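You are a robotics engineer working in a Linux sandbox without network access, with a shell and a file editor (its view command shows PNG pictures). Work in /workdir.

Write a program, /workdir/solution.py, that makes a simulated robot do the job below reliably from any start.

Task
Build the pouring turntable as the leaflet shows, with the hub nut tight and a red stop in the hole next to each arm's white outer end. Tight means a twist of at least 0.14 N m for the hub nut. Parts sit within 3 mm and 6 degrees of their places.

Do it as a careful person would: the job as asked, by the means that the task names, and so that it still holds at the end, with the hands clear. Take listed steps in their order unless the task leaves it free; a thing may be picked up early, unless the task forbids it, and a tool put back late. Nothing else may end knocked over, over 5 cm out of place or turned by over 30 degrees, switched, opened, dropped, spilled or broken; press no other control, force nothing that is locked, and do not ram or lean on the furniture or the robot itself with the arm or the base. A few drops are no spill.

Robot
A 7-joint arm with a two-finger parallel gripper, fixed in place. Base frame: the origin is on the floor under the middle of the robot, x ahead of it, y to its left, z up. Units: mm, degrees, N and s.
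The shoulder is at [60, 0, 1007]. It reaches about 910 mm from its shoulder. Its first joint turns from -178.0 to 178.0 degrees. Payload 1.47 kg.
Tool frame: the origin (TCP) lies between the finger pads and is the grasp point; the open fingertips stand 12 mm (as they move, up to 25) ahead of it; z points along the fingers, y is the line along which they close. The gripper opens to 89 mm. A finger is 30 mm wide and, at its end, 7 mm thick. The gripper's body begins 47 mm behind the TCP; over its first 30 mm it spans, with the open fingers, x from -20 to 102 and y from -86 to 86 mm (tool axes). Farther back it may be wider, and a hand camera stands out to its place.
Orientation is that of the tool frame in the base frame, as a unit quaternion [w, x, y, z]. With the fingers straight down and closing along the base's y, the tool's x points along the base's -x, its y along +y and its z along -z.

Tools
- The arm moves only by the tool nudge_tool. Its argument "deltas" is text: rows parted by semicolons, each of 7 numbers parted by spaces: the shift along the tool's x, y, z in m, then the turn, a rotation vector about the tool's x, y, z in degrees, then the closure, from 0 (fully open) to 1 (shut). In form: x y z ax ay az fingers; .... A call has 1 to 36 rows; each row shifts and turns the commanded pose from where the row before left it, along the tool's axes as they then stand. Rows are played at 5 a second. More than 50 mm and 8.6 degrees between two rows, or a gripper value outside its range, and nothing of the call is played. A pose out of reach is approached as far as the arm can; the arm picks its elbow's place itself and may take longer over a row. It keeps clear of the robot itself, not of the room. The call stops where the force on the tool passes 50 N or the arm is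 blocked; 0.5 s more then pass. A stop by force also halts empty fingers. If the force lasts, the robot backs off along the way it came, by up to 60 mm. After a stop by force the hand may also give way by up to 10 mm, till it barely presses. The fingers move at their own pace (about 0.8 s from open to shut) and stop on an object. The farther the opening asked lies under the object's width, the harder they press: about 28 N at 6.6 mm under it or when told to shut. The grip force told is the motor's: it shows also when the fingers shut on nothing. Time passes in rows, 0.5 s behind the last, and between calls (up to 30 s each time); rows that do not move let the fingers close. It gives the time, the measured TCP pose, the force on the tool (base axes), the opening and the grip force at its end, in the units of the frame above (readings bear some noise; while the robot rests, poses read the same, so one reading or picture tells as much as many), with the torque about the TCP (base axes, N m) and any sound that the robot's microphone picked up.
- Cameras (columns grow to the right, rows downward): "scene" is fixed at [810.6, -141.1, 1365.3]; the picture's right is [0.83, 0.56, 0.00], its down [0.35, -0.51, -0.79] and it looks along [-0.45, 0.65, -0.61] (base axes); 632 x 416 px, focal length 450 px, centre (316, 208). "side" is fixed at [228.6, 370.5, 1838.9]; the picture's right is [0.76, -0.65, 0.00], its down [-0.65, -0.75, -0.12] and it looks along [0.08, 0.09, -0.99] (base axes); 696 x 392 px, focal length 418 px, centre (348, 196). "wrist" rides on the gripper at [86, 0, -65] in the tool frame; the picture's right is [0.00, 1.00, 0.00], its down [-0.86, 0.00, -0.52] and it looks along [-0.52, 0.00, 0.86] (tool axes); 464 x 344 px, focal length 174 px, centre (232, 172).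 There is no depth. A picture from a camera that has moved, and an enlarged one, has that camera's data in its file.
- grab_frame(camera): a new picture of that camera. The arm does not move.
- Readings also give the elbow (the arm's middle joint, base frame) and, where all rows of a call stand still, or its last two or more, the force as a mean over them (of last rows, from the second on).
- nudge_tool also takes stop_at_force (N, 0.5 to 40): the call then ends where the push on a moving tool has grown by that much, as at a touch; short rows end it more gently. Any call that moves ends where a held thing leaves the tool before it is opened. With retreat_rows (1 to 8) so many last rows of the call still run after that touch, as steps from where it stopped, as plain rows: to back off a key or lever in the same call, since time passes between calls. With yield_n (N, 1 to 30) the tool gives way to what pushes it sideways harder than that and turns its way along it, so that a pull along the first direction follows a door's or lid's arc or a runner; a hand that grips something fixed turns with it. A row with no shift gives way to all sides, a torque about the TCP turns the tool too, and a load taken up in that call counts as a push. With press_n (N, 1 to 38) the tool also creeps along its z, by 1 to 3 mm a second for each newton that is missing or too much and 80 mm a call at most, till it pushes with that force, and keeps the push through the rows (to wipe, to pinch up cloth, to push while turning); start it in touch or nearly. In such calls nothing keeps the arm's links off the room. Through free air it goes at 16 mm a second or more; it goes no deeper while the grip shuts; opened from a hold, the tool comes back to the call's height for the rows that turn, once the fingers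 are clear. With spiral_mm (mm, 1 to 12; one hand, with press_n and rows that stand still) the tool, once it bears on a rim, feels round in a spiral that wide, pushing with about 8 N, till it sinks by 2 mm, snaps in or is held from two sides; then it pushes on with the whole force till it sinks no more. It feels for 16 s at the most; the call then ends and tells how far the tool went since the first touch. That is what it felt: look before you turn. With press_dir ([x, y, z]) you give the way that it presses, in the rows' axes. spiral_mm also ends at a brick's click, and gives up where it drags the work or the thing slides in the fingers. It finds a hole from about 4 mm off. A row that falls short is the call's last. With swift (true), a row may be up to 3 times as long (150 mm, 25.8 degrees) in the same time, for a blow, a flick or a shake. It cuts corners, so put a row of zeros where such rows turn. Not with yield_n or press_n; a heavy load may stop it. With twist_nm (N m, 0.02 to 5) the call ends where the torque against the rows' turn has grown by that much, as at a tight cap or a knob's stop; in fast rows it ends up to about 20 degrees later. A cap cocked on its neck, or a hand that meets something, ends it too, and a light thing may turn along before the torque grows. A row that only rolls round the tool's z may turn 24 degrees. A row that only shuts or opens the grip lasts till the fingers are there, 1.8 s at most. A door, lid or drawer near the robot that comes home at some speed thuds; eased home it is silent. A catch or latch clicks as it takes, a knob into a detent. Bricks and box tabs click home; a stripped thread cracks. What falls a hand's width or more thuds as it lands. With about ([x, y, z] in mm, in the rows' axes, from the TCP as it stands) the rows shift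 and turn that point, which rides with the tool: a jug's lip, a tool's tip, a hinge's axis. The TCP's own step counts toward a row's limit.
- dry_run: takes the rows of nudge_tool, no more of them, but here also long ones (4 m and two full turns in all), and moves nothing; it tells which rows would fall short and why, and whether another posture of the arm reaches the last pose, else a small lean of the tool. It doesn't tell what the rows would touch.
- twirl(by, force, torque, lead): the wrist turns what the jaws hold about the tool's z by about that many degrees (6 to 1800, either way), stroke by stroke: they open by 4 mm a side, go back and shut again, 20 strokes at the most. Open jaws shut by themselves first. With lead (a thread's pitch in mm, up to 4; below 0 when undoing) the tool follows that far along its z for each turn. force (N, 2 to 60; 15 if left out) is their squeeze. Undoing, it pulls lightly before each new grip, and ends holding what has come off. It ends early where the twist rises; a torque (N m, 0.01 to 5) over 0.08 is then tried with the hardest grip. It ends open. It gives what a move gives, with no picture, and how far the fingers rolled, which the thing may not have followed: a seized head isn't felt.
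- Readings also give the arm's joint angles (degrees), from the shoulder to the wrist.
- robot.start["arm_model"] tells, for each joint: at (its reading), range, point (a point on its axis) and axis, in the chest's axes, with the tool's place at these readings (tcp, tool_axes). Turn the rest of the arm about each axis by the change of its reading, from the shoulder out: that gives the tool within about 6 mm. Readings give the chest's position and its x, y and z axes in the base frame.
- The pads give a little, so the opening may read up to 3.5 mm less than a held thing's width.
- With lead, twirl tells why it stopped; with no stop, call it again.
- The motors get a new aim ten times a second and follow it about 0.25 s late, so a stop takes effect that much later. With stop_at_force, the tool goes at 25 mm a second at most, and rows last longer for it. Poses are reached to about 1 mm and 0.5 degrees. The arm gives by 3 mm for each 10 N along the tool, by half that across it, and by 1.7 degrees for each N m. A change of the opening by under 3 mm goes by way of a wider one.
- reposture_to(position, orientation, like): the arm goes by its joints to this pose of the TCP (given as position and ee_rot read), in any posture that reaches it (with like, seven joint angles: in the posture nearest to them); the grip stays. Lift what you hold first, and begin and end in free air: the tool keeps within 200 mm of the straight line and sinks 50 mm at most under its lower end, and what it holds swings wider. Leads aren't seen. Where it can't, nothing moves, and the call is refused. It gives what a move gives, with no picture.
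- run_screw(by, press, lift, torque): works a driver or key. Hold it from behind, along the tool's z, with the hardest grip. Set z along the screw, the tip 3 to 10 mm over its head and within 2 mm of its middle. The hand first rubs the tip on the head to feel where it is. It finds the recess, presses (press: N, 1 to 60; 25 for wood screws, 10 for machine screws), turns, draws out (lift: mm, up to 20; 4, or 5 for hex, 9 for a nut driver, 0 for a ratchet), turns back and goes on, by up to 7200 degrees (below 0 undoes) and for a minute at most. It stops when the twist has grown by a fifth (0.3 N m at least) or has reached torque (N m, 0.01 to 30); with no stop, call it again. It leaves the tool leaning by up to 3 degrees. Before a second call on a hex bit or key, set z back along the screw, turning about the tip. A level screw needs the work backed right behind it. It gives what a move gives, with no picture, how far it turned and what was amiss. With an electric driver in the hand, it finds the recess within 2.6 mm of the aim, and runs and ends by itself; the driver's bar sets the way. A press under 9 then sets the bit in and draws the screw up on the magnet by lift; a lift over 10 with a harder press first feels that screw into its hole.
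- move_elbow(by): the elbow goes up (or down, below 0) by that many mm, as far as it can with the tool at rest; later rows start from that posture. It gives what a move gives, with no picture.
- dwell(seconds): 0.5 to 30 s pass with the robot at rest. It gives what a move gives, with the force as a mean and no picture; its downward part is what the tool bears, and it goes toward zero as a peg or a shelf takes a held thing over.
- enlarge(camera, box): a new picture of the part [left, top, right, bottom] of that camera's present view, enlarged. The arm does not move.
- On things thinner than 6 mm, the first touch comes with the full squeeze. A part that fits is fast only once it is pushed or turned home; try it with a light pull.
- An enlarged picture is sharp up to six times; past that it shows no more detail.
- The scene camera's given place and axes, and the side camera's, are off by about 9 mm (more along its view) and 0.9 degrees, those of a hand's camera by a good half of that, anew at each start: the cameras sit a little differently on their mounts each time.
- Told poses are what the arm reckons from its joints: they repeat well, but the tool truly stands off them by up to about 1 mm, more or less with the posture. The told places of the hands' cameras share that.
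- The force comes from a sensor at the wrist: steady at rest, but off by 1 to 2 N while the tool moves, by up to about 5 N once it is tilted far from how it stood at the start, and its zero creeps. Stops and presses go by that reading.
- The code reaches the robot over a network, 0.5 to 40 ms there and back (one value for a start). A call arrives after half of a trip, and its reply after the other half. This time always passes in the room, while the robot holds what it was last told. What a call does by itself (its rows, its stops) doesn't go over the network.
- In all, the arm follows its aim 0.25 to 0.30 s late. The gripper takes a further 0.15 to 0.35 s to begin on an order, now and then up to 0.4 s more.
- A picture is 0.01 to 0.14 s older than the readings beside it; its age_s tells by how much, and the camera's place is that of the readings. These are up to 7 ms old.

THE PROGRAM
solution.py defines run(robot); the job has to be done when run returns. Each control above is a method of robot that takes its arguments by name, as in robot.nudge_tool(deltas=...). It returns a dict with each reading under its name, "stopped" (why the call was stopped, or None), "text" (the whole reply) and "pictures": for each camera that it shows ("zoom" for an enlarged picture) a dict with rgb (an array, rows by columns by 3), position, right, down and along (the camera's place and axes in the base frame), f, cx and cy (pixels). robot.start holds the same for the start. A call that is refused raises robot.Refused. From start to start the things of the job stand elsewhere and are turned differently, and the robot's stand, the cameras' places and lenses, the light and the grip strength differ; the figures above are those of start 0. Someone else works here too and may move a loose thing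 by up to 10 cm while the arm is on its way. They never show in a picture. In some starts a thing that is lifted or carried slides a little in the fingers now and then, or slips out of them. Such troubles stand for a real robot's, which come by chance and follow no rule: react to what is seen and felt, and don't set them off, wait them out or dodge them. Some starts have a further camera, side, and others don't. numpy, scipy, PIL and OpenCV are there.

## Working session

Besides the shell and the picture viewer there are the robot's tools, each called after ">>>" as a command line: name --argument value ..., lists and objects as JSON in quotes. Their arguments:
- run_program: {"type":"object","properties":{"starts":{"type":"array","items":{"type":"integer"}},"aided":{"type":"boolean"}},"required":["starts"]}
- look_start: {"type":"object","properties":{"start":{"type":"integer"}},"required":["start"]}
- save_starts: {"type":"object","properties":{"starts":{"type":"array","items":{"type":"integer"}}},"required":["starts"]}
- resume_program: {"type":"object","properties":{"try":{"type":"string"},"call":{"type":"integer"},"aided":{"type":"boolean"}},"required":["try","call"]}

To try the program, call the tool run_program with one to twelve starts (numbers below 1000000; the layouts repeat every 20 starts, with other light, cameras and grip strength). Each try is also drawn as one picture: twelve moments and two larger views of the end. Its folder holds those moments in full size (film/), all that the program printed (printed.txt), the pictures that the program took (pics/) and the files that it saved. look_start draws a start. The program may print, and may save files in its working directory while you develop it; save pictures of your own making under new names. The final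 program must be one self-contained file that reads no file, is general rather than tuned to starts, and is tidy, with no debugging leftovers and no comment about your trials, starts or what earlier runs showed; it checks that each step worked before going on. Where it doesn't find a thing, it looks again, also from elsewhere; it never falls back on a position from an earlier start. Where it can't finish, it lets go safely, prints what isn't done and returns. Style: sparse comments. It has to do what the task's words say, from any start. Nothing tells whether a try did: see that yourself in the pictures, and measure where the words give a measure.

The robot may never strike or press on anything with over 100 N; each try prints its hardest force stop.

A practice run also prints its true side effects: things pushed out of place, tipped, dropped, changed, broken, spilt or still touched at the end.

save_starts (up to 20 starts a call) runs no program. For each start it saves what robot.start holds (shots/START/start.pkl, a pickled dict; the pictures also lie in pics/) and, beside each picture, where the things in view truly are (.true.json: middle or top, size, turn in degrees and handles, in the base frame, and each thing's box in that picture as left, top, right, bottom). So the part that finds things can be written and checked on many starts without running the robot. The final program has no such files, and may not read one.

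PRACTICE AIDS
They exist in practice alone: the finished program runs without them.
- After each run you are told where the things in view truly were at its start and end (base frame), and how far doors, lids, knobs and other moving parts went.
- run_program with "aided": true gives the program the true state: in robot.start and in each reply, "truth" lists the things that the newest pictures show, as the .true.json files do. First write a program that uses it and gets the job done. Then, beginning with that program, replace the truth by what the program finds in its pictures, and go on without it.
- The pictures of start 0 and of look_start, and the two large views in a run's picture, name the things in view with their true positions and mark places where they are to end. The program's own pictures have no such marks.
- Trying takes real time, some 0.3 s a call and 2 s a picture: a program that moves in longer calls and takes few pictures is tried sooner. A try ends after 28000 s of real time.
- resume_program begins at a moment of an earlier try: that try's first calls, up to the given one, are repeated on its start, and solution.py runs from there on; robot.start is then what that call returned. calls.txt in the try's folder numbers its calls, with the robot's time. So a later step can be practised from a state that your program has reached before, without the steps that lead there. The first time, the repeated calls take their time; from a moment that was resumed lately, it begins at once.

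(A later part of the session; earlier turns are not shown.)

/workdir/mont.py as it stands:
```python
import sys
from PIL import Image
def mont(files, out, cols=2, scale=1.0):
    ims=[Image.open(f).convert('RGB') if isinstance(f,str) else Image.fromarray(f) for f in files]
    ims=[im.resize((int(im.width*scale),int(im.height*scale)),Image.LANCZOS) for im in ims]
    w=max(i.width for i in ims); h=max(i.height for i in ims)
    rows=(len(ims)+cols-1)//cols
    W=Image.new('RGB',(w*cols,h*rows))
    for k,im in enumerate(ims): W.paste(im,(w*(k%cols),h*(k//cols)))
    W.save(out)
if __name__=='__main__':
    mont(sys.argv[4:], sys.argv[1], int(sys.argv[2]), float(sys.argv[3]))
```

```bash
cd /workdir/dev; cat p5_scene.py
```

```text
# ---------------------------------------------------------------- the bench

def find_base(view, height):
    """Places where the base's plate may be; it is known by the dark rim round it."""
    points = grid(Pose(view.pose.p * [1, 1, 0] + height * Z), (-600, -600), (600, 600), 2.0)
    uv = view.pixels(points)
    slope = np.stack(np.gradient(cv2.GaussianBlur(np.log(view.sample(uv).mean(2) + 10), (0, 0), 0.8)), -1)
    slope /= norm(slope)[..., None] + 0.02
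    out, radii = np.moveaxis(np.mgrid[-96:97:2, -96:97:2], 0, -1), PLATE_RADIUS + np.arange(-8, 9, 2)
    rings = [abs(norm(out) - radius) < 2 for radius in radii]
    scores = -np.array([sum(cv2.filter2D(slope[..., k], -1, ring * unit(out)[..., k] / ring.sum()) for k in (0, 1))
                        for ring in rings])
    reach, eye = norm((points - SHOULDER)[..., :2]), view.pose.p
    spots = peaks(scores.max(0) * (view.margin(uv) > 15) * (reach > 300) * (reach < 850), 0.35, 50, 3)
    return [eye + (points[y, x] - eye) * PLATE_RADIUS / radii[scores[:, y, x].argmax()] for y, x in spots]


def finger_edges(opening):
    w, tip = opening / 2, fingertip(opening)
    lines = [((13.3, w + 2, tip), (13.3, w + 5.5, tip), 8), ((-11, w, tip - 1.5), (11, w, tip - 1.5), 25),
             ((-14.4, w, tip - 28), (-14.4, w, tip - 5), 25), ((15, w + 7.25, tip - 1), (15, w + 7.25, tip - 8), 12)]
    left = [segment(b, a, n, -BRIGHT) for a, b, n in lines]
    return np.vstack(left + [segment(a * (1 - 2 * Y), b * (1 - 2 * Y), n, -BRIGHT) for a, b, n in lines])


def calibrate(camera, base_views, finger_views, base):
    """Finds the camera's true mount, and the base, from views of the base's plate and of the fingers."""
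    def place(x):
        camera.mount = Pose(x[3:6], rot(x[6:]))
        return ([circle(base + x[:3], PLATE_RADIUS, 120, BRIGHT)] * len(base_views)
                + [moved(finger_edges(view.opening), view.tool) for view in finger_views])

    x, camera.mount = np.zeros(9), Pose(0 * Z)
    seen = [min(find_base(view, base[2]) or [base], key=lambda p: norm(p - base)) for view in base_views]
    outlines = [circle(p, PLATE_RADIUS, 120, BRIGHT) for p in seen]
    for k, span in enumerate((10, 10, 6, 4, 8, 4, 3, 3)):
        views = base_views + finger_views * (k > 3)
        found = [find_edges(view, outline, span) for view, outline in zip(views, outlines)]
        weight = np.concatenate([f[2] * (view.shows(outline[:, :3]) if view in base_views else 1)
                                 for view, outline, f in zip(views, outlines, found)])

        def misfit(x):
            return np.concatenate([((view.pixels(outline[:, :3]) - uv) * n).sum(1)
                                   for view, outline, (uv, n, _) in zip(views, place(x), found)])

        x = solve(misfit, x, weight, span / 4 if k else 20, [50, 50, 50, 8, 8, 8, 1, 1, 1])
        outlines = place(x)
    return base + x[:3], float((weight * (abs(misfit(x)) < 1.5)).sum() / max(weight.sum(), 80 * len(base_views)))


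def find_board(view, base):
    """The board's frame; the camera's colour cast is taken from its grey."""
    origin = base - PLATE_HEIGHT * Z
    guess = best_turn(BOARD, Pose(origin), [view], bearing(base) - 90 + np.arange(-80, 80, 0.5))
    board = fit(BOARD, guess, [view], (0.1, 0.1, 0.1, 0.01, 0.01, 2), spans=(8, 4))[0]
    grey = view.sample(view.pixels(grid(board, BOARD_LOW + 30, BOARD_HIGH - 30, 15))).reshape(-1, 3) + 1
    view.camera.gain /= np.median(grey / grey.mean(1, keepdims=True), 0)
    return Pose(origin, rot(heading(board.R[:, 0]) * Z))


class Bench:
    """What is known of the board and of the parts that lie about or have been fitted."""
    LOW, HIGH = np.array([-560.0, -250.0]), np.array([560.0, 185.0])

    def __init__(self, board):
        self.board, self.loose, self.clutter = board, [], board.p
        self.wanted_gap = 1.0
        self.base = Seat(BASE, None, board + PLATE_HEIGHT * Z)
        self.base.filled = True
        self.cage = Seat(CAGE, self.base, Pose(0 * Z))
        self.platter = Seat(PLATTER, self.base, Pose(2 * BALL.radius * Z, rot(45 * Z)))
        self.nut = Seat(NUT, self.platter, Pose(30.3 * Z))
        arms = [Seat(BEAM, self.platter, Pose(83 * level(a) + 8 * Z, rot(a * Z))) for a in range(0, 360, 90)]
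        self.seats = [self.base, self.cage, *(Seat(BALL, self.cage, Pose(ring)) for ring in CAGE.rings),
                      self.platter, self.nut, *arms, *(Seat(STOP, arm, Pose([40, 0, 2])) for arm in arms)]
        self.rim = block((*BOARD_LOW, -4), (*BOARD_HIGH, 0), 3, top=False)

    @property
    def plate(self):
        return self.base.pose

    @property
    def fitted(self):
        return [seat for seat in self.seats if seat.filled]

    @property
    def free(self):
        return [seat for seat in self.seats if not seat.filled]

    def wants(self, kind):
        return any(seat.kind is kind for seat in self.free)

    def known(self, kind):
        return [part for part in self.loose if part.kind is kind and part.share > kind.least_share]

    def follow(self, root, pose):
        """Takes over where the cage or the platter is; the base may have slid under it."""
        self.base.offset += (pose.p - self.plate.p) * [1, 1, 0]
        root.offset = Pose(root.offset.p, rot(heading(pose.R[:, 0] @ self.plate.R) * Z))

    def spin(self, angle):
        """The motion of what is on the turntable as that turns."""
        return turned_about(self.plate.p, rot(angle * Z))

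    def ground(self, points, inset=0.0):
        """The height of the table, the board or the turntable's top under points."""
        q, radius = self.board.inv(points)[..., :2], norm((points - self.plate.p)[..., :2])
        flat = self.board.p[2] - BOARD_THICKNESS * ((q < BOARD_LOW + inset) | (q > BOARD_HIGH - inset)).any(-1)
        top = self.platter.pose.p[2] + 8 if self.platter.filled else self.plate.p[2]
        return np.where(radius < 92 - inset, top, flat)

    def lift(self, body):
        return (body[:, 2] - self.ground(body, 2)).min()

    def supports(self, view, point, rise):
        """Heights of what a thing may rest on that is seen towards point, rise above its foot."""
        levels = (self.board.p[2] - BOARD_THICKNESS, self.board.p[2], float(self.ground(self.plate.p)))
        near = circle(0 * Z, 14, 6)[:, :3]
        return [z for z in levels if z in self.ground(view.at_height(point, z + rise) + near)] or levels[1:2]

    def overhead(self, point):
        """The fitted parts that can hide a thing at this point from above."""
        return [seat for seat in self.fitted if seat.root is self.platter and seat.pose.p[2] > point[2] + 8]

    def spot(self, kind, views, low, high, rise):
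        """Rough poses of what looks like this kind within a rectangle of the board's frame, rise above it."""
        frame = self.board + (rise + kind.seen_at) * Z
        points = grid(frame, low, high, CELL)
        colours, known = colours_at(views, points)
        hidden = np.zeros(known.shape, np.uint8)
        for body in [self.plate(Z * np.c_[0:61:5])] + [
                seat.body for seat in self.fitted if seat.kind is (PLATTER if kind is HOLDER else kind)]:
            cells = (frame.inv(views[0].at_height(body, frame.p[2]))[:, :2] - low) / CELL
            cv2.fillConvexPoly(hidden, cv2.convexHull(cells.round().astype(np.int32)), 1)
        scores = kind.scores(colours, cv2.dilate(hidden, np.ones((7, 7), np.uint8)) > 0)
        score = scores.max(0) * cv2.erode(known.astype(np.uint8), np.ones((9, 9), np.uint8))
        if rise:
            score *= norm((points - self.plate.p)[..., :2]) < 120
        spots = []
        for y, x in peaks(score, kind.least_score, min(1.5 * kind.radius, 22 if kind is BEAM else 120) / CELL, 24):
            point = points[y, x]
            if all(norm((pose(kind.body) - point)[:, :2]).min() > 7 for pose, _ in spots):
                if any(view.shows(point[None])[0] for view in views) and len(spots) < kind.count + 3:
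                    turn = kind.turns[scores[:, y, x].argmax()]
                    spots.append((Pose(point - kind.seen_at * Z, self.board.R @ rot(turn * Z)), score[y, x]))
        return spots

    def best_fits(self, kind, guesses, views, slack, spans, most_lift=3.5):
        """The three best fits; one that floats or sinks into the ground counts less."""
        fits = (fit(kind, guess, views, slack, spans=spans, front=self.overhead(guess(kind.middle)))
                for guess in guesses)
        return sorted(fits, key=lambda f: 0.3 * (not -3.5 < self.lift(f[0](kind.body)) < most_lift) - f[1])[:3]

    def propped(self, kind, guesses, views):
        """The best fit of a large part that may lean on something, from rough guesses."""
        slack, near = (10, 10, 12, 12, 12, 10), guesses[0](kind.middle)
        rough = self.best_fits(kind, guesses, views, slack, (16, 10, 6, 3), 25)
        guesses = [guess for pose, _ in rough for guess in kind.guesses(pose, views)]
        guesses += [part.pose for part in self.known(kind) if norm((part.middle - near)[:2]) < kind.radius / 2]
        return self.best_fits(kind, guesses, views, slack, (5, 2.5, 1.5, 0.8, 0.5), 25)[0]

    def measure(self, kind, spot, views):
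        """A spotted part, with its pose fitted to the pictures; it was spotted in the first."""
        def placed(rise, R):
            return [Pose(views[0].at_height(seen, z + rise + kind.seen_at) - kind.seen_at * R[:, 2], R)
                    for z in self.supports(views[0], seen, kind.seen_at)]

        seen = spot(kind.seen_at * Z)
        slacks = [np.multiply(kind.slack, [1, 1, 0.03, 0.1, 0.1, 1]), kind.slack][:len(views)]
        guesses = [guess for pose in placed(0, spot.R) for guess in kind.guesses(pose, views)]
        guesses = [pose for slack in slacks for pose, _ in self.best_fits(kind, guesses, views, slack, (5, 2.5))]
        pose, share = self.best_fits(kind, guesses, views, slacks[-1], (2.5, 1.5, 0.8, 0.5))[0]
        if share < 0.8 and kind.props:
            guesses = [pose for rise in (6, 24) for turn in kind.props for pose in placed(rise, spot.R @ rot(turn))]
            other, more = self.propped(kind, guesses, views)
            if more > share + 0.1:
                pose, share = other, more
        lift, middle = self.lift(pose(kind.body)), pose(kind.middle)
        if abs(lift) < 3.5:
            pose += views[0].at_height(middle, middle[2] - lift) - middle
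        return Part(kind, pose, share)

    def on_spindle(self, kind, views):
        """The best match for a part that has dropped onto the spindle."""
        if kind is NUT:
            guesses = self.nut.goal, self.nut.pose
            return Part(NUT, *self.best_fits(NUT, guesses, views, (2, 2, 4, 8, 8, 1), (4, 2, 1, 0.5))[0])
        guesses = [Pose(self.plate.p + (SPINDLE_TOP - 3) * Z, rot(tilt * level(a)) @ rot(turn * Z))
                   for tilt, a, turn in product((20, 35, 50), range(0, 360, 30), kind.turns[::3])]
        return Part(kind, *self.propped(kind, guesses, views))

    def find(self, kind, tiles, others, low, high):
        """The loose parts of a kind in a rectangle; the large ones are also sought at the turntable's height."""
        def same(part, view, better):
            body = part.body[view.shows(part.body)]
            return norm(better.middle - part.middle) < 12 or (
                len(body) and (kind.props or kind is NUT) and view.shows(body, [better]).mean() < 0.4)

        def showing(point, views):
            return max(views, key=lambda view: view.margin(view.pixels(point)) / view.f)

        wanted = self.wants(kind)
        rises = [0] + [self.ground(self.plate.p) + 12 - self.board.p[2]] * bool(kind.props)
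        fits, found = [], []
        for (group, rest), rise in product(((tiles, others), (others, tiles)), rises):
            if group and wanted or kind is HOLDER and group is tiles:
                for pose, score in self.spot(kind, group, low, high, rise):
                    if all(norm((p.middle - pose.p)[:2]) > 12 or rise and p.share < 0.6 for p, _ in fits):
                        part = self.measure(kind, pose, [showing(pose.p, group), *rest])
                        if part.share > kind.least_share or score > 0.8 and group is tiles:
                            fits.append((part, showing(pose.p, group)))
        elsewhere = any(norm((p.middle - self.plate.p)[:2]) > 30 and p.share > 0.7
                        for p in self.known(kind) + [p for p, _ in fits])
        spindle_within = (low < 0).all() and (high > 0).all()
        if kind.count == 1 and wanted and self.free[0].kind is kind and spindle_within and not elsewhere:
            tile = showing(self.plate.p, tiles)
            part = self.on_spindle(kind, [tile, *others])
            fits += [(part, tile)] * (part.share > 0.65)
        for part, view in sorted(fits, key=lambda f: -f[0].share):
            if not any(same(part, view, better) for better in self.fitted + found if better.kind is kind):
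                found.append(part)
        return found

    def scan(self, tiles, others=(), centre=None, half=0.0):
        """Renews the loose parts, all or those round a centre, from tiles of one view and other views."""
        low, high = self.LOW, self.HIGH
        spans = (8, 5, 3, 1.5) if centre is None else (3, 1.5)
        board, share = fit(BOARD, self.board, [*tiles, *others], (0.5, 0.5, 0.01, 0.001, 0.001, 0.3), spans=spans)
        if share > 0.45:
            self.board = board
        if centre is not None:
            middle = self.board.inv(centre)[:2]
            low, high = np.maximum(low, middle - half - 30), np.minimum(high, middle + half + 30)
        for kind in KINDS:
            found = self.find(kind, tiles, others, low, high)
            kept = [p for p in self.loose if p.kind is not kind or (
                centre is not None and abs(self.board.inv(p.middle)[:2] - middle).max() > half - kind.radius / 2
                and all(norm(p.middle - q.middle) > 15 for q in found))]
            self.loose = kept + found
        if centre is None:
            points = grid(self.board, BOARD_LOW, BOARD_HIGH, 2)
            points = points[ring_mean(hue_mask(colours_at(tiles, points)[0], 0, 999, 0.16, 2), 0, 12, 2) > 0.12]
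            self.clutter = points[cKDTree(self.obstacles()[:, :2]).query(points[:, :2])[0] > 20]

    def others(self, part):
        return [other for other in self.loose if part is None or other.pose is not part.pose]

    def obstacles(self, but=None):
        return np.vstack([self.board(self.rim)] + [part.body for part in self.others(but) + self.fitted])

    def parkings(self, part):
        """Poses at a free, flat place in easy reach in which a part can be set down and gripped anew."""
        kind = part.kind
        places = grid(self.board, BOARD_LOW + 50, BOARD_HIGH - 50, 10).reshape(-1, 3)
        room = cKDTree(np.vstack([self.obstacles(but=part), self.clutter])[:, :2]).query(places[:, :2])[0]
        room = np.minimum(room, norm((places - self.plate.p)[:, :2]) - 140)
        cost = abs(norm((places - SHOULDER)[:, :2]) - 540) + norm(places - part.middle) / 3
        place = places[np.argmin(cost - 30 * room.clip(None, max(kind.radius + 5, 55)))]
        aside = bearing(place) + np.copysign(90, wrap(bearing(place) - bearing(self.plate.p)))
        turns = [rot((aside + yaw) * Z) @ rot(rest) for rest in kind.rests for yaw in range(0, 360, 45)]
        poses = [Pose(place - (R @ kind.middle) * [1, 1, 0] - (kind.body @ R[2]).min() * Z, R) for R in turns]
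        return [part.pose] if kind.radius > room.max() else poses

    def threaded(self, part):
        """Whether a loose part is the nut, and sits on the spindle's thread."""
        off = part.middle - self.nut.middle
        return part.kind is NUT and norm(off[:2]) < 4 and abs(off[2]) < 12 and between(part.pose.axis, Z) < 8

    def in_the_way(self, part):
        """Whether a loose part lies on the turntable, or could hardly be gripped once the platter is on."""
        reach = norm((part.body - self.plate.p)[:, :2]).min()
        if part.kind in (BALL, HOLDER) or part.share <= part.kind.least_share or reach > 135 or self.threaded(part):
            return False
        if reach < 85 or part.middle[2] > self.plate.p[2] + 15:
            return True
        if part.kind is PLATTER or self.free[:1] != [self.platter]:
            return False
        self.platter.filled = True
        cost = min(plan_grasp(self, part, pose)[0] for pose in self.parkings(part)[::8])
        self.platter.filled = False
        note("  hemmed", part.kind.name, cost)
        return cost > 1.5

    def topmost(self, part):
        """The part, or a loose one that lies on it."""
        plan = cKDTree(part.body[:, :2])
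        for other in self.others(part):
            if other.kind is not HOLDER and other.share > 0.6 and other.middle[2] > part.middle[2] + 3:
                if (plan.query(other.body[:, :2])[0] < 1).sum() > 8:
                    return self.topmost(other)
        return part

    def adopt(self, part):
        """Counts a part other than the nut as fitted if it has dropped into a free seat."""
        for seat in self.free:
            if seat.kind is part.kind and seat.parent.filled and norm(part.middle - seat.middle) < 2.5:
                tilt, turn = between(part.pose.axis, Z), between(part.pose.R[:, 0], seat.pose.R[:, 0])
                if {CAGE: tilt < 2, PLATTER: tilt < 2, BEAM: max(tilt, turn) < 3.5, STOP: tilt < 7}.get(part.kind):
                    if seat is seat.root:
                        self.follow(seat, part.pose)
                    seat.filled, self.loose = True, self.others(part)
                    note("ADOPTED", part.kind.name)
                    return True
        return False

    def freeing_turn(self, part):
        """The turn of the platter that takes its arms farthest from a part beside it."""
        arms = np.array([heading(seat.pose.R[:, 0]) for seat in self.fitted if seat.kind is BEAM])
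        out, turns = part.middle - self.plate.p, np.arange(-180, 180, 5)
        if not len(arms) or norm(out) > 220 or out[2] > 20:
            return 0
        return turns[np.argmax(abs(wrap(arms + turns[:, None] - heading(out))).min(1).clip(0, 100) - abs(turns) / 9)]

    def way_out(self, part, tool):
        """The shortest level shift that brings a gripped part out from under the turntable."""
        above = [seat.body for seat in self.overhead(part.middle)]
        if above:
            roof, points = cKDTree(np.vstack(above)[:, :2]), self.obstacles(but=part)
            shifts = [length * level(yaw) for length in range(0, 61, 5) for yaw in range(0, 360 if length else 1, 20)]
            for shift in shifts:
                if roof.query((part.body + shift)[:, :2])[0].min() > 4:
                    body, hand = part.body + shift + 3 * Z, Pose.stack([tool + shift + 3 * Z])
                    if not shift.any() or (cKDTree(points).query(body)[0].min() > 2
                                           and self.clearance(hand, points, part.kind.width, part.kind.width) > 0):
                        return shift
        return 0 * Z

    def clearance(self, tools, points, width, opening):
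        """The least gaps round hands that shut from opening to width: to points, the ground and the leaflet."""
        boxes, gaps = hand_boxes(opening), np.full(len(tools.p), 8.0)
        boxes[:2, 0, 1], boxes[0, 1, 2] = width / 2, fingertip(width)
        for (low, high), spare in zip(boxes, (0, 0, 1, 2, 3, 5, 6, 8, 10)):
            box = tools(corners(low, high))
            q = self.board.inv(box)
            room = np.minimum(box[..., 2] - self.ground(box), 170 + 0.3 * q[..., 2] - q[..., 1])
            gaps = np.minimum(gaps, room.min(1) - spare)
            free = gaps > 0
            if not free.any():
                break
            near = (points > box[free].min((0, 1)) - spare - 8) & (points < box[free].max((0, 1)) + spare + 8)
            if near.all(1).any():
                q = tools[free].inv(points[near.all(1)])
                q[..., 1] = abs(q[..., 1])
                gaps[free] = np.minimum(gaps[free], norm(np.maximum(low - q, q - high).clip(0)).min(1) - spare)
        return gaps


# ---------------------------------------------------------------- choosing a grasp

BACK = 40.0


def pose_cost(tools):
    tilt, hard, yaw = between(tools.axis, -Z), strain(tools), wrap(heading(tools.R[..., 0]) - bearing(tools.p))
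    cost = 0.15 * (tilt / 30) ** 2 + 1.5 * hard ** 2 + 0.05 * (yaw / 90) ** 2
    return np.where((tilt < 62) & (hard < 1), cost, np.inf)


def with_gaps(bench, tools, costs, points, width, opening, bound):
    """The costs of poses with those of their tight gaps added; infinite from the bound on."""
    total, worth = np.full(len(costs), np.inf), costs < bound
    if worth.any():
        gaps = bench.clearance(tools[worth], points, width, opening)
        total[worth] = costs[worth] + np.where(gaps > 0.3, np.exp((1 - gaps.clip(0) / bench.wanted_gap) / 1.1), np.inf)
    return total


def seatings(kind, seat):
    """The poses in which a part may be let go at its seat, and their costs."""
    poses = seat @ kind.turned_by(kind.seat_rolls)
    rises = np.repeat(kind.rises, len(poses.p))
    return poses[np.tile(np.arange(len(poses.p)), len(kind.rises))] + rises[:, None] * Z, 0.1 * rises


def best_seating(bench, kind, grasp, seat):
    poses, costs = seatings(kind, seat)
    tools, opening = poses @ grasp, kind.width + RELEASE
    costs = with_gaps(bench, tools, costs + pose_cost(tools), bench.obstacles(), kind.width, opening, np.inf)
    return poses[costs.argmin()] if costs.min() < np.inf else None


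def unseen(bench, part, tools):
    """For each tool pose, whether the turntable would hide the part from the approaching camera."""
    cover = [seat.body for seat in bench.overhead(part.middle) if norm(part.middle - bench.plate.p) < 230]
    if not cover:
        return False
    sight = unit((tools @ Pose(-BACK * Z) @ CAMERA).p - part.middle)
    points = part.middle + np.arange(15, 90, 6)[:, None] * sight[..., None, :]
    return (cKDTree(np.vstack(cover)).query(points, distance_upper_bound=7)[0] < 7).any(-1)


def plan_grasp(bench, part, seat, axial=False):
    """The cheapest (cost, grasp, opening) that takes the part from where it is to the seat."""
    kind, points, best = part.kind, bench.obstacles(but=part), (np.inf, None, None)
    rolls = np.array(kind.rolls, float)
    if kind.round and between(part.pose.axis, Z) < 8:
        rolls += heading(bench.board.R[:, 0]) - heading(part.pose.R[:, 0])
    (holds, hold_costs), turns, (poses, rise_costs) = kind.holds, kind.turned_by(rolls), seatings(kind, seat)
    if axial:
        hold_costs = hold_costs + np.where((between(holds.axis, -Z) < 1) & (norm(holds.p[:, :2]) < 1), 0, np.inf)
    if len(kind.seat_rolls) < len(kind.rolls):
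        holds, hold_costs = (turns[:, None] @ holds).flat, np.tile(hold_costs, len(rolls))
        turns = kind.turned_by([0])
    grasps, places = turns @ holds[:, None], poses @ holds[:, None]
    picks = part.pose @ grasps
    pick_costs, place_costs = pose_cost(picks) + hold_costs[:, None], pose_cost(places) + rise_costs
    pick_costs += 1.5 * unseen(bench, part, picks)
    least = pick_costs.min(1) + place_costs.min(1)
    points = points[(norm(points - part.middle) < 230) | (norm(points - seat.p) < 230)]
    around = np.vstack([points, part.pose(kind.body[norm(kind.body[:, :2]) > 19 if kind in (CAGE, PLATTER) else []])])
    for k in np.argsort(least):
        if least[k] + 0.02 >= best[0]:
            break
        placing = None
        for play, extra in ((13, 0), (7, 0.25), (4, 1.0)):
            costs = with_gaps(bench, picks[k], pick_costs[k] + extra, around, kind.width, kind.width + play,
                              best[0] - place_costs[k].min())
            if costs.min() < np.inf and placing is None:
                placing = with_gaps(bench, places[k], place_costs[k], points, kind.width, kind.width + RELEASE,
                                    best[0] - pick_costs[k].min()).min()
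            if placing is not None and costs.min() + placing < best[0]:
                best = (costs.min() + placing, grasps[k, costs.argmin()], kind.width + play)
    return best


def plan_shove(bench, part):
    """The longest clear run of the shut fingers that pushes an arm lengthwise, but not towards the table's edge."""
    points, runs = bench.obstacles(but=part), []
    for side, tilt, turn, twist in product((0, 6, -6, 12, -12), (0, 20, 40, 55), (0, 180), (0, 90, -90)):
        yaw = heading(part.pose.R[:, 0]) + turn
        height = part.body[:, 2].min() + 3 + 15.5 * np.sin(np.radians(tilt))
        start = Pose([*part.middle[:2], height], rot(yaw * Z))(np.array([-66 if twist else -74, side, 0]))
        run = Pose.stack([Pose(start + s * level(yaw), tool_turn(yaw + twist, tilt)) for s in range(0, 81, 10)])
        run = run @ Pose(-fingertip(0) * Z)
        clear = (pose_cost(run) < np.inf) & (bench.clearance(run, points, 0, 0) > 0)
        clear &= bench.board.inv(run.p + 120 * level(yaw))[:, 1] > BOARD_LOW[1] - 20
        runs.append([run[k] for k in range(np.cumprod(clear).sum())])
    return max(runs, key=len)


def plan_drag(bench, part):
    """For an arm that lies close along the board: a pose with a finger on the board, and the way off; else None."""
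    q, yaw = bench.board.inv(part.middle), heading(part.pose.R[:, 0])
    out = bench.board.R[:, :2] @ (q[:2] - q[:2].clip(BOARD_LOW, BOARD_HIGH))
    if part.kind is BEAM and q[2] < -2 and 8 < norm(out) < 23.5:
        tips = Pose.stack([Pose(part.middle + x * level(yaw) + (0.27 * tilt - q[2]) * Z, tool_turn(yaw + turn, tilt))
                           for x, turn, tilt in product((0, 20, -20), (0, 180), (0, 10, 20))])
        tools = tips @ Pose(-fingertip(40) * Z)
        costs = with_gaps(bench, tools + 6 * Z, pose_cost(tools), bench.obstacles(but=part), BEAM.width, 40, np.inf)
        if costs.min() < np.inf:
            return tools[costs.argmin()], 25.5 * unit(out) - out
    return None
```

```bash
cd /workdir/dev; cat off.py ev.sh; tail -n 90 ../runs/033_start49/log.txt | cut -c1-200
```

```text
import sys,types,traceback; sys.path.insert(0,'/workdir'); import S, numpy as np
from mont import mont
class End(Exception): pass
class Robot:
    Refused=RuntimeError
    def __getattr__(s,n):
        def f(**kw): raise End(n)
        return f
def play(run,n=None,log='/tmp/off.txt'):
    """Replays a try offline up to call n; gives the job and the frames at that moment."""
    if log: open(log,'w').close()
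    start,past=S._load(run,n); S._spy=S.Spy(Robot(),log=log,past=past,start=start)
    job=S.Job(S._spy); frames={}
    if run<'027':
        cal=S.calibrate
        def old(c,bv,fv,b):
            out=cal(c,bv,fv,b); return out if fv else (b,out[1])
        S.calibrate=old
    try: job.build()
    except Exception as e:
        if not isinstance(e,End): traceback.print_exc()
        for f,_ in traceback.walk_tb(e.__traceback__): frames[f.f_code.co_name]=types.SimpleNamespace(**f.f_locals)
    return job,frames
def view(job,n):
    calls=S._spy.calls; arm=job.arm
    rep=[r for _,_,r in calls[:n] if 'opening' in r][-1]; keep=arm.opening; arm.opening=rep['opening']
    v=S.View(job.camera,next(iter(calls[n-1][2]['pictures'].values()))); arm.opening=keep; return v
def draw(v,parts=(),z=1.5,gamma=0.7):
    import cv2
    im=cv2.resize((255*(v.rgb/255)**gamma).astype(np.uint8),None,fx=z,fy=z,interpolation=cv2.INTER_CUBIC)
    for kind,pose in parts:
        P=pose(kind.outline(pose.inv(v.pose.p))[:,:3]); ok=v.shows(P)
        for u,o in zip((v.pixels(P)+.5)*z,ok): cv2.circle(im,tuple(int(k) for k in u.clip(-9999,9999)),1 if z>1.2 else 0,(0,255,0) if o else (0,90,255),-1)
    return im
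if __name__=='__main__': play(sys.argv[1],int(sys.argv[2]) if sys.argv[2:] else None,None)
#!/bin/bash
# ev.sh RUN from to
awk -v a=${2:-0} -v b=${3:-99999} '$1>=a && $1<=b' ../runs/$1/log.txt | grep -E "OFFAIM|TROUBLE|PARK|MISS|SETTLE|TURNED|SHOVE|shoved|WAY OUT|UNDO|REPOS|ADOPTED|UNWIND|Traceback|Error|stopped " | grep -v " lower \|it sank\|twist at" | sed 's/a move was cut short: //; s/TROUBLE/T/' | cut -c1-100 | awk '{k=$0; sub(/^ *[0-9]+ +[0-9]+ /,"",k); if(k==p){n++} else {if(n)print "        x"n+1; n=0; print}; p=k} END{if(n)print "        x"n+1}'
423  878   sits hub nut 0.89 [0.1 0.6 0.5] 0.32 <pic 421>
423  878   sits arm 0.95 [-0.2  0.   0.1] 0.18 <pic 421>
423  878   sits arm 0.76 [-0.   0.1 -0.1] 0.46 <pic 421>
423  878   sits arm 0.80 [ 0.  -0.1 -0.1] 0.91 <pic 421>
423  878   sits arm 0.92 [ 0.3 -0.1 -0.2] 0.09 <pic 421>
423  878   sits stop 0.78 [0.1 0.2 0.1] 0.88 <pic 421>
423  878   sits stop 0.77 [-0.2 -0.1 -0.1] 0.32 <pic 421>
423  878 audit xxxxxxxxxxxxxx.xx.
428  886 inspect stop:73(e2 t77/90) [389.2 416.2 742.5]
433  892 inspect stop:91(e2) [221.4 517.9 742.5]
433  892 plan stop 0.15 29 [ 0.   0.  17.5] 0.00 [464.6   1.1  39.5  -3.3]
435  895 pregrasp stop 0.93 [ 0.4 -0.2 -0.2] [-0.7 -0.5  0. ] <pic 435>
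438  900 gripped 15.50 [-0.2  0.6  0.2]
441  904 inhand stop 0.91 [-1.4 -0.   0.2] [-0.1  0.1  0. ] <pic 441>
442  904   parent arm 0.98 [ 0.1 -0.1 -0. ] 0.05 <pic 442>
444  907 lower [ 0.1 -1.   0.4] [-0.3  0.6  0.6]
445  907   tips 0.95 0.36 <pic 445>
448  910 track platter 0.73 [-0.2  1.2 -0.2] 1.18 yaw_err 1.6 <pic 448>
448  910   sits stop 0.79 [-0.7 -0.6 -1.3] 0.04 <pic 448>
453  918 inspect stop:94(e2 t90/90) [303.  337.8 742.5]
453  918 TROUBLE there is no grasp on the stop
457  930 inspect stop:100(e2 t91/90) [303.8 336.4 742.5]
457  930 TROUBLE there is no grasp on the stop
461  944 inspect stop:95(e2 t89/90) [303.6 336.3 742.5]
461  944 TROUBLE there is no grasp on the stop
468  955 survey stop:97(e2 t88/90)
472  960 inspect stop:90(e2 t89/90) [297.9 325.8 742.5]
476  964 inspect  [432.4 460.1 742.5]
480  968 inspect  [446.4 149.  742.5]
484  971 inspect  [587.5   7.3 742.5]
489  976 inspect  [736.5 155.6 742.5]
493  981 inspect  [587.9 304.7 742.5]
497  985 inspect  [276.5 615.6 742.5]
501  988 inspect  [128.9 764.8 742.5]
506  993 inspect  [-20.2 616.1 742.5]
511  998 inspect  [121.1 474.6 742.5]
517 1003 inspect stop:100(e2 t90/90) [303.8 336.3 742.5]
517 1003 TROUBLE there is no grasp on the stop
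524 1015 survey stop:98(e2 t88/90)
528 1019 inspect stop:89(e2 t89/90) [298.  325.7 742.5]
532 1024 inspect  [432.5 460.1 742.5]
536 1027 inspect  [446.4 149.  742.5]
540 1031 inspect  [587.5   7.2 742.5]
544 1035 inspect  [736.7 155.5 742.5]
548 1039 inspect  [588.  304.8 742.5]
553 1044 inspect  [276.4 615.6 742.5]
559 1049 inspect  [128.8 764.8 742.5]
564 1054 inspect  [-20.1 615.9 742.5]
570 1060 inspect  [121.1 474.7 742.5]
575 1065 inspect stop:96(e2 t90/90) [304.  336.3 742.5]
575 1065 TROUBLE there is no grasp on the stop
582 1076 survey stop:97(e2 t88/90)
586 1080 inspect stop:91(e2 t89/90) [298.2 326.  742.5]
591 1086 inspect  [432.2 460.1 742.5]
596 1090 inspect  [446.4 149.  742.5]
600 1094 inspect  [587.6   7.5 742.5]
604 1098 inspect  [736.7 155.4 742.5]
608 1102 inspect  [588.  304.5 742.5]
613 1107 inspect  [276.8 615.6 742.5]
619 1112 inspect  [129.1 764.7 742.5]
623 1116 inspect  [-20.  615.8 742.5]
628 1121 inspect  [121.  474.6 742.5]
632 1125 inspect stop:100(e2 t92/90) [303.5 336.2 742.5]
632 1125 TROUBLE there is no grasp on the stop
639 1136 survey stop:96(e2 t88/90)
643 1140 inspect stop:89(e2 t89/90) [298.1 325.3 742.5]
647 1145 inspect  [432.5 459.7 742.5]
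651 1148 inspect  [446.6 148.7 742.5]
655 1152 inspect  [587.9   7.1 742.5]
660 1157 inspect  [736.7 155.3 742.5]
664 1161 inspect  [588.  304.5 742.5]
668 1165 inspect  [276.7 615.5 742.5]
672 1169 inspect  [129.1 764.8 742.5]
677 1173 inspect  [-19.9 616.1 742.5]
682 1178 inspect  [121.1 474.7 742.5]
687 1184 inspect stop:93(e2 t90/90) [303.6 336.1 742.5]
687 1184 TROUBLE there is no grasp on the stop
694 1194 survey stop:97(e2 t89/90)
698 1199 inspect stop:89(e2 t89/90) [298.3 325.6 742.4]
702 1203 inspect  [432.6 459.8 742.4]
706 1207 inspect  [446.6 148.6 742.4]
710 1210 inspect  [587.9   7.1 742.4]
715 1215 inspect  [736.8 155.5 742.4]
719 1220 inspect  [588.1 304.6 742.4]
723 1224 inspect  [276.8 615.7 742.4]
728 1228 inspect  [129.2 764.8 742.4]
733 1232 inspect  [-19.9 615.8 742.4]
738 1237 inspect  [121.1 474.5 742.4]
744 1243 inspect stop:100(e2 t92/90) [303.5 336.1 742.4]
744 1243 TROUBLE there is no grasp on the stop
```

```bash
cd /workdir/dev; ./ev.sh 033_start49 0 460; cat p4_parts.py | sed -n 1,400p
```

```text
308  697 OFFAIM [-2.4 -4.7  0. ]
310  701 MISS
314  704 T an arm has tipped
314  704 PARK [532.  262.1 781.5] 0.51 0.00
393  819 OFFAIM [-5.1 -2.6  0. ]
396  822 MISS
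400  825 T an arm has tipped
400  825 PARK [220.9 516.8 782.4] 0.49 0.00
418  866 SETTLE [-0.4  0.8 -1.7]
453  918 T there is no grasp on the stop
        x2
# ---------------------------------------------------------------- the parts
# A part's origin is the middle of its underside. Heights on the spindle count from the base's plate.

PLATE_RADIUS, PLATE_HEIGHT, SPINDLE_TOP = 84.0, 20.0, 60.0
BOARD_LOW, BOARD_HIGH, BOARD_THICKNESS = np.array([-439.5, -189.7]), np.array([439.5, 149.8]), 11.0
CELL, RELEASE = 1.5, 7.0
PROPPED = [0 * Z] + [tilt * level(a + tilt) for tilt in (15, 32) for a in range(0, 360, 45)]


def turned(profile, gap=3.5):
    """Points on a turned body whose profile is (radius, z) from bottom to top."""
    corners, rings = np.array([*profile, (0, profile[-1][1])], float), []
    for a, b in zip(corners, corners[1:]):
        for r, z in np.linspace(a, b, int(norm(b - a) / gap) + 1, endpoint=False):
            rings.append(circle(z * Z, r, int(2 * np.pi * r / gap) + 3)[:, :3])
    return np.vstack(rings)


def block(low, high, gap=3.5, top=True):
    """Points on the sides and the top of a box."""
    axes = [np.linspace(a, b, int((b - a) / gap) + 2) for a, b in zip(low, high)]
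    points = np.stack(np.meshgrid(*axes), -1).reshape(-1, 3)
    return points[(points == high)[:, :2 + top].any(1) | (points == low)[:, :2].any(1)]


class Kind:
    """How a part looks, how the pads may lie on its patch (x, z), and how it goes home."""
    turns, least_score, least_share, slack = (0,), 0.5, 0.45, (6, 6, 0.05, 1, 1, 5)
    tilts, shifts, depths = (0, 10, 20, 30, 40), (0, -5, -10), (0, 1.5, 3, 4.5, 6, 7.5, 9, 12)
    sides, leans, bite, doubt, doubt_range = (0,), (0,), 2, 1.0, 2.5
    rolls = seat_rolls = range(0, 360, 10)
    round, rests, props, rises, drop, sink, touch = False, [0 * Y], (), (0,), 0.0, 2.0, 3

    def mask(self, colours):
        return hue_mask(colours, *self.hue)

    def scores(self, colours, hidden):
        """How well the part, at each of its turns, matches a view from above."""
        mask, n = np.where(hidden, 0.35, self.mask(colours)), int(self.radius / CELL) + 6
        y, x = np.mgrid[-n:n + 1, -n:n + 1] * CELL
        if mask.max() < 0.5:
            return 0 * mask[None]
        scores = []
        for turn in self.turns:
            inside = self.covers(*np.moveaxis(np.stack([x, y, x], -1) @ rot(turn * Z), -1, 0)[:2]).astype(np.uint8)
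            near, far = (cv2.dilate(inside, np.ones((3, 3), np.uint8), iterations=k) for k in (2, 4))
            kernel = inside / inside.sum() - 0.7 * (far - near) / (far - near).sum()
            scores.append(cv2.filter2D(mask, -1, kernel))
        return np.array(scores)

    def covers(self, x, y):
        return np.hypot(x, y) < self.radius

    def guesses(self, pose, views):
        return [pose]

    @cached_property
    def grip(self):
        return np.mean(self.patch, 0)[1] * Z

    def fingertips(self, tilt, shift, depth, side):
        return Pose(self.grip, tool_turn(side, tilt)) @ Pose([-shift, 0, depth])

    @cached_property
    def holds(self):
        """Poses of the tool on the part, before any roll, and their costs."""
        choices = np.array(list(product(self.tilts, self.shifts, self.depths, self.sides)))
        tips = Pose.stack([self.fingertips(*choice) for choice in choices])
        q = tips.inv(np.array([(x, 0, z) for x, z in self.patch]))
        cover = (np.minimum(15 - abs(q[..., 0]), -q[..., 2]) / self.bite).clip(0, 1).sum(1)
        cover /= cover.max()
        costs = 2.5 * (1 - cover) ** 2 + 0.006 * abs(choices[:, 1])
        return tips[cover > 0.25] @ Pose(-fingertip(self.width) * Z), costs[cover > 0.25]

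    def turned_by(self, rolls):
        turns = (rot(roll * Z) @ rot(-lean * Y) for roll, lean in product(rolls, self.leans))
        return Pose.stack([turned_about(self.grip, turn) for turn in turns])


class Base(Kind):
    name, middle = "base", 0 * Z
    body = turned([(92, -PLATE_HEIGHT), (92, 0), (6, 0), (6, 50), (4, 50), (4, SPINDLE_TOP)], 4.5)

    def outline(self, eye):
        return circle(0 * Z, PLATE_RADIUS, 120, BRIGHT)


class Cage(Kind):
    name, count, hue, turns = "cage", 1, (186, 25, 0.25, 2), range(0, 60, 5)
    radius, seen_at, middle, width, entry, touch = 82, 8, 11 * Z, 32, 60, 9
    rings, props = [68 * level(a) for a in range(0, 360, 60)], PROPPED
    patch = [(0, z) for z in np.arange(6, 16.1, 1)]
    body = np.vstack([turned([(16, 0), (16, 16)])] + [turned([(13.4, 0), (13.4, 11)]) + c for c in rings]
                     + [block((16, -4, 5), (55, 4, 5.5)) @ rot(a * Z) for a in range(0, 360, 60)])

    def covers(self, x, y):
        a = np.radians(wrap(np.degrees(np.arctan2(y, x)), 60))
        x, y = np.hypot(x, y) * [np.cos(a), np.sin(a)]
        return (np.hypot(x, y) < 16) | ((abs(y) < 4) & (x < 56)) | (abs(np.hypot(x - 68, y) - 11.5) < 3)

    def outline(self, eye):
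        rows = [circle(16 * Z, 6.4, 30, -BRIGHT), circle(16 * Z, 16, 40)]
        for c in self.rings:
            wall = silhouette([(13.4, 0), (13.4, 11)], eye - c, -RED)[::2]
            rows += [moved(wall, Pose(c)), circle(c + 11 * Z, 10.1, 20)]
        return np.vstack(rows)


class Ball(Kind):
    name, count, least_share, round = "ball", 6, 0.4, True
    radius, seen_at, middle, width, entry, drop, sink = 9.5, 9.5, 9.5 * Z, 19, 6, 8.0, 0.0
    tilts, shifts, leans, bite, rises = (0,), (0, -4, 4, -7, 7, -9, 9), range(-24, 25, 8), 7, (0, 3, 6)
    patch = [(0, 9.5)]
    slack = (4, 4, 0.05, 0.01, 0.01, 0.01)
    body = turned([(9.5 * np.sin(a), 9.5 - 9.5 * np.cos(a)) for a in np.linspace(0.1, 3, 9)])

    def scores(self, colours, hidden):
        """A ball is grey, with a glint that outshines it all round."""
        sharp, soft = (cv2.GaussianBlur(np.log(colours.mean(2) + 15), (0, 0), blur) for blur in (0.7, 1.1))
        rim = np.max([np.roll(soft, np.round(3 * level(a)[:2]).astype(int), (0, 1)) for a in range(0, 360, 30)], 0)
        tinted = ring_mean(hue_mask(colours, 0, 999, 0.2, 2), 0, 7, CELL)
        return (0.12 + 2 * (sharp - rim) - tinted)[None] * ~hidden

    def guesses(self, pose, views):
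        return [pose] + [pose + 4 * level(a) for a in range(0, 360, 60)]

    def outline(self, eye):
        sight = eye - self.middle
        sine = self.radius / norm(sight)
        rim = circle(self.radius * sine * Z, self.radius * np.sqrt(1 - sine ** 2), 48)
        return moved(rim, Pose(self.middle, swing(Z, unit(sight))))

    def in_ring(self, centre, views):
        """A ball in one of the cage's rings hides the far side of that ring."""
        profile = (12.4, 11), (11.6, 11), (10.8, 11), (10.1, 9.5)
        rim = np.vstack([circle(centre + z * Z, r, 72)[:, :3] for r, z in profile])
        ball, teal = centre + self.middle - rim, []
        for view in views:
            sight = unit(view.pose.p - rim)
            behind = rim[(norm(np.cross(sight, ball)) < 8.6) & (dot(sight, ball) > 0) & view.shows(rim)]
            if len(behind):
                teal += list(CAGE.mask(view.sample(view.pixels(behind)[None]))[0])
        if not teal or 0.2 < np.mean(teal) < 0.8: note("  ring", len(teal), float(np.mean(teal or [9])))
        return len(teal) > 3 and bool(np.mean(teal) < 0.45)


class Platter(Kind):
    name, count, hue = "platter", 1, (39, 9, 0.18, 0.6)
    radius, seen_at, middle, width, entry, touch = 95, 6, 8 * Z, 32, 41, 9
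    seat_rolls, props = range(0, 360, 90), PROPPED
    pins = [r * level(a) for a in range(0, 360, 90) for r in (44, 74)]
    patch = [(0, z) for z in np.arange(10, 30.1, 2)]
    body = np.vstack([turned([(95, 0), (95, 8)], 6), turned([(16, 8), (16, 30)])]
                     + [turned([(3, 8), (3, 19)]) + c for c in pins])

    def outline(self, eye):
        pins = [moved(silhouette([(3, 8), (3, 17.5)], eye - c, -unit(YELLOW + BRIGHT)), Pose(c)) for c in self.pins]
        return np.vstack([silhouette([(95, 0), (95, 8)], eye, YELLOW), circle(30 * Z, 6.35, 30, -BRIGHT),
                          circle(30 * Z, 16, 40), *pins])

    def guesses(self, pose, views):
        pose = fit(self, pose, views, (6, 6, 0.05, 0.1, 0.1, 0.01), spans=(6, 3, 1.5))[0]
        turns = np.arange(0, 90, 1.0)
        posts = np.array([[rot(turn * Z) @ (c + z * Z) for c in self.pins for z in (10, 14, 18)] for turn in turns])
        wood = sum(self.mask(view.sample(view.pixels(pose(posts)))).mean(1) for view in views)
        dark = sum(np.log(view.sample(view.pixels(pose(posts))) + 10).mean((1, 2)) for view in views)
        return [pose @ Pose([0, 0, 0], rot(turns[gaussian_filter1d(wood + dark, 1, mode="wrap").argmin()] * Z))]


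class Turned(Kind):
    """A round part, which may stand, lean or lie."""
    round, tilts, shifts = True, range(-180, 180, 10), (0, -5, 5, -10, 10)

    def tilted(self, pose, view, tilt, step):
        """Poses with this tilt that rest on the same ground as pose, and are seen at the same place."""
        rise = -((self.body - self.middle) @ rot(tilt * Y)[2]).min()
        middle = view.at_height(pose(self.seen_at * Z), pose.p[2] + rise)
        turns = (rot(yaw * Z) @ rot(tilt * Y) for yaw in range(0, 360 if tilt % 180 else 1, step))
        return [Pose(middle - R @ self.middle, R) for R in turns]


class Nut(Turned):
    name, count, hue, least_score, least_share = "hub nut", 1, (42, 14, 0.42, 2), 0.35, 0.5
    rests = [0 * Y, 90 * Y]
    radius, seen_at, middle, width, entry, drop = 14.5, 15, 11.3 * Z, 30, 4, 6.5
    profile = [(9, 0), (9, 5.3), (14.5, 5.3), (14.5, 17.3)]
    patch = [(0, z) for z in np.arange(5.3, 17.4, 1)]
    slack = (6, 6, 5, 15, 15, 15)
    body = turned([(9, 0), (9, 5), (15, 5.3), (15, 17.3)])

    def mask(self, colours):
        glare = hue_mask(colours, 56, 12, 0.2, 2) * (colours[..., 1] > 215)
        return np.maximum(super().mask(colours), glare)

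    def outline(self, eye):
        rows = [silhouette(self.profile, eye, YELLOW)]
        for radius, z in (self.profile[-1], self.profile[0]):
            if (eye[2] - z) * np.sign(z - 1) > 0.15 * norm(eye):
                rows += [circle(z * Z, radius, 50), circle(z * Z, 4.2, 40)]
        return np.vstack(rows)

    def guesses(self, pose, views):
        return [guess for tilt in (0, 35, 65, 90, 180) for guess in self.tilted(pose, views[0], tilt, 20)]


class Beam(Kind):
    """One of the turntable's arms; x points to its white end."""
    name, count, hue, turns = "arm", 4, (21, 9, 0.24, 0.66), range(0, 180, 6)
    sides, rolls, seat_rolls, depths = (0, 180), (0,), (0,), (0, 1.5, 3, 4.5, 6)
    tilts, shifts = (*range(-32, 33, 8), -44, 44, -56, 56), (0, -10, 10, -25, 25, -35, 40, 55, 70)
    radius, seen_at, middle, width, entry, sink, touch = 54, 10, 7 * Z, 24, 11, 1.0, 4
    holes = [(-39, 3.3), (-9, 3.3), (17, 4.3), (40, 4.3)]
    patch = [(x, z) for x in np.arange(-50, 51, 4) for z in (1, 4, 7, 10, 13)]
    grip = np.array([-18.0, 0, 7])
    slack, props = (6, 6, 4, 3, 5, 5), list(product((0, 45, 90, -45), (0, 20, -20), (0,)))
    flip = turned_about(middle, rot(180 * X))
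    body = block((-52, -12, 0), (52, 12, 14))

    def fingertips(self, tilt, shift, depth, side):
        """They stay above the arm's underside, as it may lie on another."""
        return Pose(self.grip + [shift, 0, 15 * abs(np.sin(np.radians(tilt))) - depth], tool_turn(side, tilt))

    def covers(self, x, y):
        return (abs(x) < 49) & (abs(y) < 12)

    def outline(self, eye):
        if eye[2] < 7:
            return moved(self.outline(self.flip(eye)), self.flip)
        rows, side = [box_edges((-52, -12, 0), (52, 12, 14), eye, ANY)], np.copysign(1, eye[1])
        if eye[2] > 14 + 0.25 * norm(eye):
            rows += [segment((46.5, 12, 14), (46.5, -12, 14), 16, BRIGHT)]
            rows += [circle(np.array([x, 0, 14]), r, 20, -BRIGHT) for x, r in self.holes]
        if abs(eye[1]) > 12 + 0.5 * norm(eye):
            rows += [segment((46.5, 12 * side, 7 - 7 * side), (46.5, 12 * side, 7 + 7 * side), 10, BRIGHT)]
        return np.vstack(rows)

    def guesses(self, pose, views):
        return [pose @ Pose([3, 0, 0]), pose @ Pose([-3, 0, 0], rot(180 * Z))]


class Edgewise(Beam):
    """An arm on its narrow side. It is set down aslant, and so falls flat."""
    width, grip, rests = 14, 13 * Z, [45 * X, -45 * X]
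    shifts, depths = range(-50, 51, 10), Kind.depths
    patch = [(x, z) for x in np.arange(-50, 51, 4) for z in (6, 9, 12, 15, 18)]

    @cached_property
    def holds(self):
        tools, costs = Beam.holds.func(self)
        sides = Pose.stack([turned_about(self.middle, rot(turn * X)) for turn in (90, -90)])
        return (sides[:, None] @ tools).flat, np.tile(costs, 2)


class Stop(Turned):
    name, count, hue, rests = "stop", 4, (1, 11, 0.45, 2), [90 * Y, 0 * Y]
    radius, seen_at, middle, width, entry, drop, sink = 8, 18, 23 * Z, 16, 10, 2.0, 0.0
    profile = [(2.5, 0), (4, 2.5), (4, 12), (8, 12), (8, 32.5), (6.5, 34)]
    patch = [(0, z) for z in np.arange(12, 32.1, 2)]
    slack, doubt, doubt_range = (4, 4, 4, 12, 12, 12), 0.4, 6
    body = turned(profile, 2.5)

    def outline(self, eye):
        rows = [silhouette(self.profile, eye, RED)]
        if eye[2] > 60:
            rows += [circle(34 * Z, 6.5, 20)]
        if eye[2] < -0.8 * norm(eye):
            rows += [circle(0 * Z, 2.5, 8), circle(12 * Z, 4, 12)]
        return np.vstack(rows)

    def guesses(self, pose, views):
        """For each likely tilt, the poses that cover the most red."""
        pin, head = turned([(2, 1), (2, 10)], 2.5), turned([(6.5, 13), (6.5, 33)], 4.5)
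        best = []
        for tilt in (0, 50, 90, 180)[:2 + len(views)]:
            poses = self.tilted(pose, views[0], tilt, 15)
            red = sum(self.mask(view.sample(view.pixels(np.array([p(points) for p in poses])))).mean(1)
                      for view in views for points in (pin, head, head))
            best += [poses[k] for k in np.argsort(-red)[:2]]
        return best


class Holder(Kind):
    name, count, hue, turns, least_score = "holder", 4, (37, 9, 0.18, 0.55), range(0, 90, 15), 0.65
    radius, seen_at, middle = 19, 12, 7 * Z
    slack = (6, 6, 0.5, 0.1, 0.1, 5)
    body = block((-13, -13, 0), (13, 13, 14))

    def covers(self, x, y):
        return (np.maximum(abs(x), abs(y)) < 13) & (np.hypot(x, y) > 8)

    def outline(self, eye):
        return box_edges((-13, -13, 0), (13, 13, 14), eye, YELLOW)


CAGE, BALL, PLATTER, NUT, BEAM, STOP, HOLDER = KINDS = Cage(), Ball(), Platter(), Nut(), Beam(), Stop(), Holder()


class Part:
    def __init__(self, kind, pose, share=1.0):
        if kind.round:
            pose = Pose(pose.p, swing(Z, pose.axis) @ rot(heading(pose.axis) * Z))
        if kind is BEAM and pose.axis[2] < 0:
            pose = pose @ kind.flip
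        self.kind, self.pose, self.share = kind, pose, share

    @property
    def middle(self):
        return self.pose(self.kind.middle)

    @property
    def body(self):
        return self.pose(self.kind.body)


class Seat(Part):
    """Where a part belongs on its parent; the root is the cage or the platter that it turns with."""
    share = 1.0

    def __init__(self, kind, parent, offset):
        self.kind, self.parent, self.offset, self.filled = kind, parent, offset, False
        self.root = parent.root if parent and parent.parent else self

    @property
    def pose(self):
        return self.parent.pose @ self.offset if self.parent else self.offset

    @property
    def goal(self):
        """Where the part is let go."""
        return self.pose + self.kind.drop * Z


class Deck(Platter):
    """The platter with the arms that are on it."""

    def __init__(self, arms):
        self.arms = arms

    def outline(self, eye):
        rows = super().outline(eye)
        for arm in self.arms:
            rows = rows[~BEAM.covers(*arm.inv(rows[:, :3]).T[:2]) & (norm(rows[:, :2]) > 20)]
        return np.vstack([rows] + [moved(BEAM.outline(arm.inv(eye)), arm) for arm in self.arms])


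class Board(Kind):
    """The board under the base; its frame has the origin below the spindle and y towards the leaflet."""
    middle = 0 * Z

    def outline(self, eye):
        edges = box_edges((*BOARD_LOW, -BOARD_THICKNESS), (*BOARD_HIGH, 0), eye, -BRIGHT)
        return edges[edges[:, 6:].any(1)][::2]


BOARD, BASE, EDGEWISE = Board(), Base(), Edgewise()
```

```bash
cd /workdir/dev; cat show.py; python show.py 033_start49 451 453 457; ls ../runs/033_start49 ../runs/033_start49/film
```

```text
import sys,glob,pickle,numpy as np,cv2
from PIL import Image
def pics(run):
    start,calls=pickle.load(open('/workdir/runs/%s/calls.pkl'%run,'rb'))
    files=iter(sorted((f for f in glob.glob('/workdir/runs/%s/pics/*.png'%run) if '/000_' not in f),key=lambda f:int(f.split('/')[-1].split('_')[0])))
    return {k+1:next(files) for k,(n,kw,rep) in enumerate(calls) for c in rep.get('pictures',{})}
if __name__=='__main__':
    P=pics(sys.argv[1]); ims=[]
    for n in sys.argv[2:]:
        if ':' in n: P=pics(n.split(':')[0]); n=n.split(':')[1]
        n=str(max(k for k in P if k<=int(n)))
        im=np.array(Image.open(P[int(n)]).convert('RGB')); im=(255*(im/255)**0.75).astype(np.uint8)
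        im=cv2.resize(im,(464,344)); cv2.putText(im,n,(4,18),0,0.6,(255,255,0),2); ims.append(im)
    w=3 if len(ims)!=4 else 2
    while len(ims)%w: ims.append(0*ims[0])
    Image.fromarray(np.vstack([np.hstack(ims[i:i+w]) for i in range(0,len(ims),w)])).save('/tmp/m.png')
../runs/033_start49:
calls.pkl
calls.txt
film
film.png
log.txt
pics
printed.txt
solution.py

../runs/033_start49/film:
00_0s.png
01_40s.png
02_70s.png
03_115s.png
04_148s.png
05_205s.png
06_264s.png
07_530s.png
08_658s.png
09_901s.png
10_1076s.png
11_1253s.png
```

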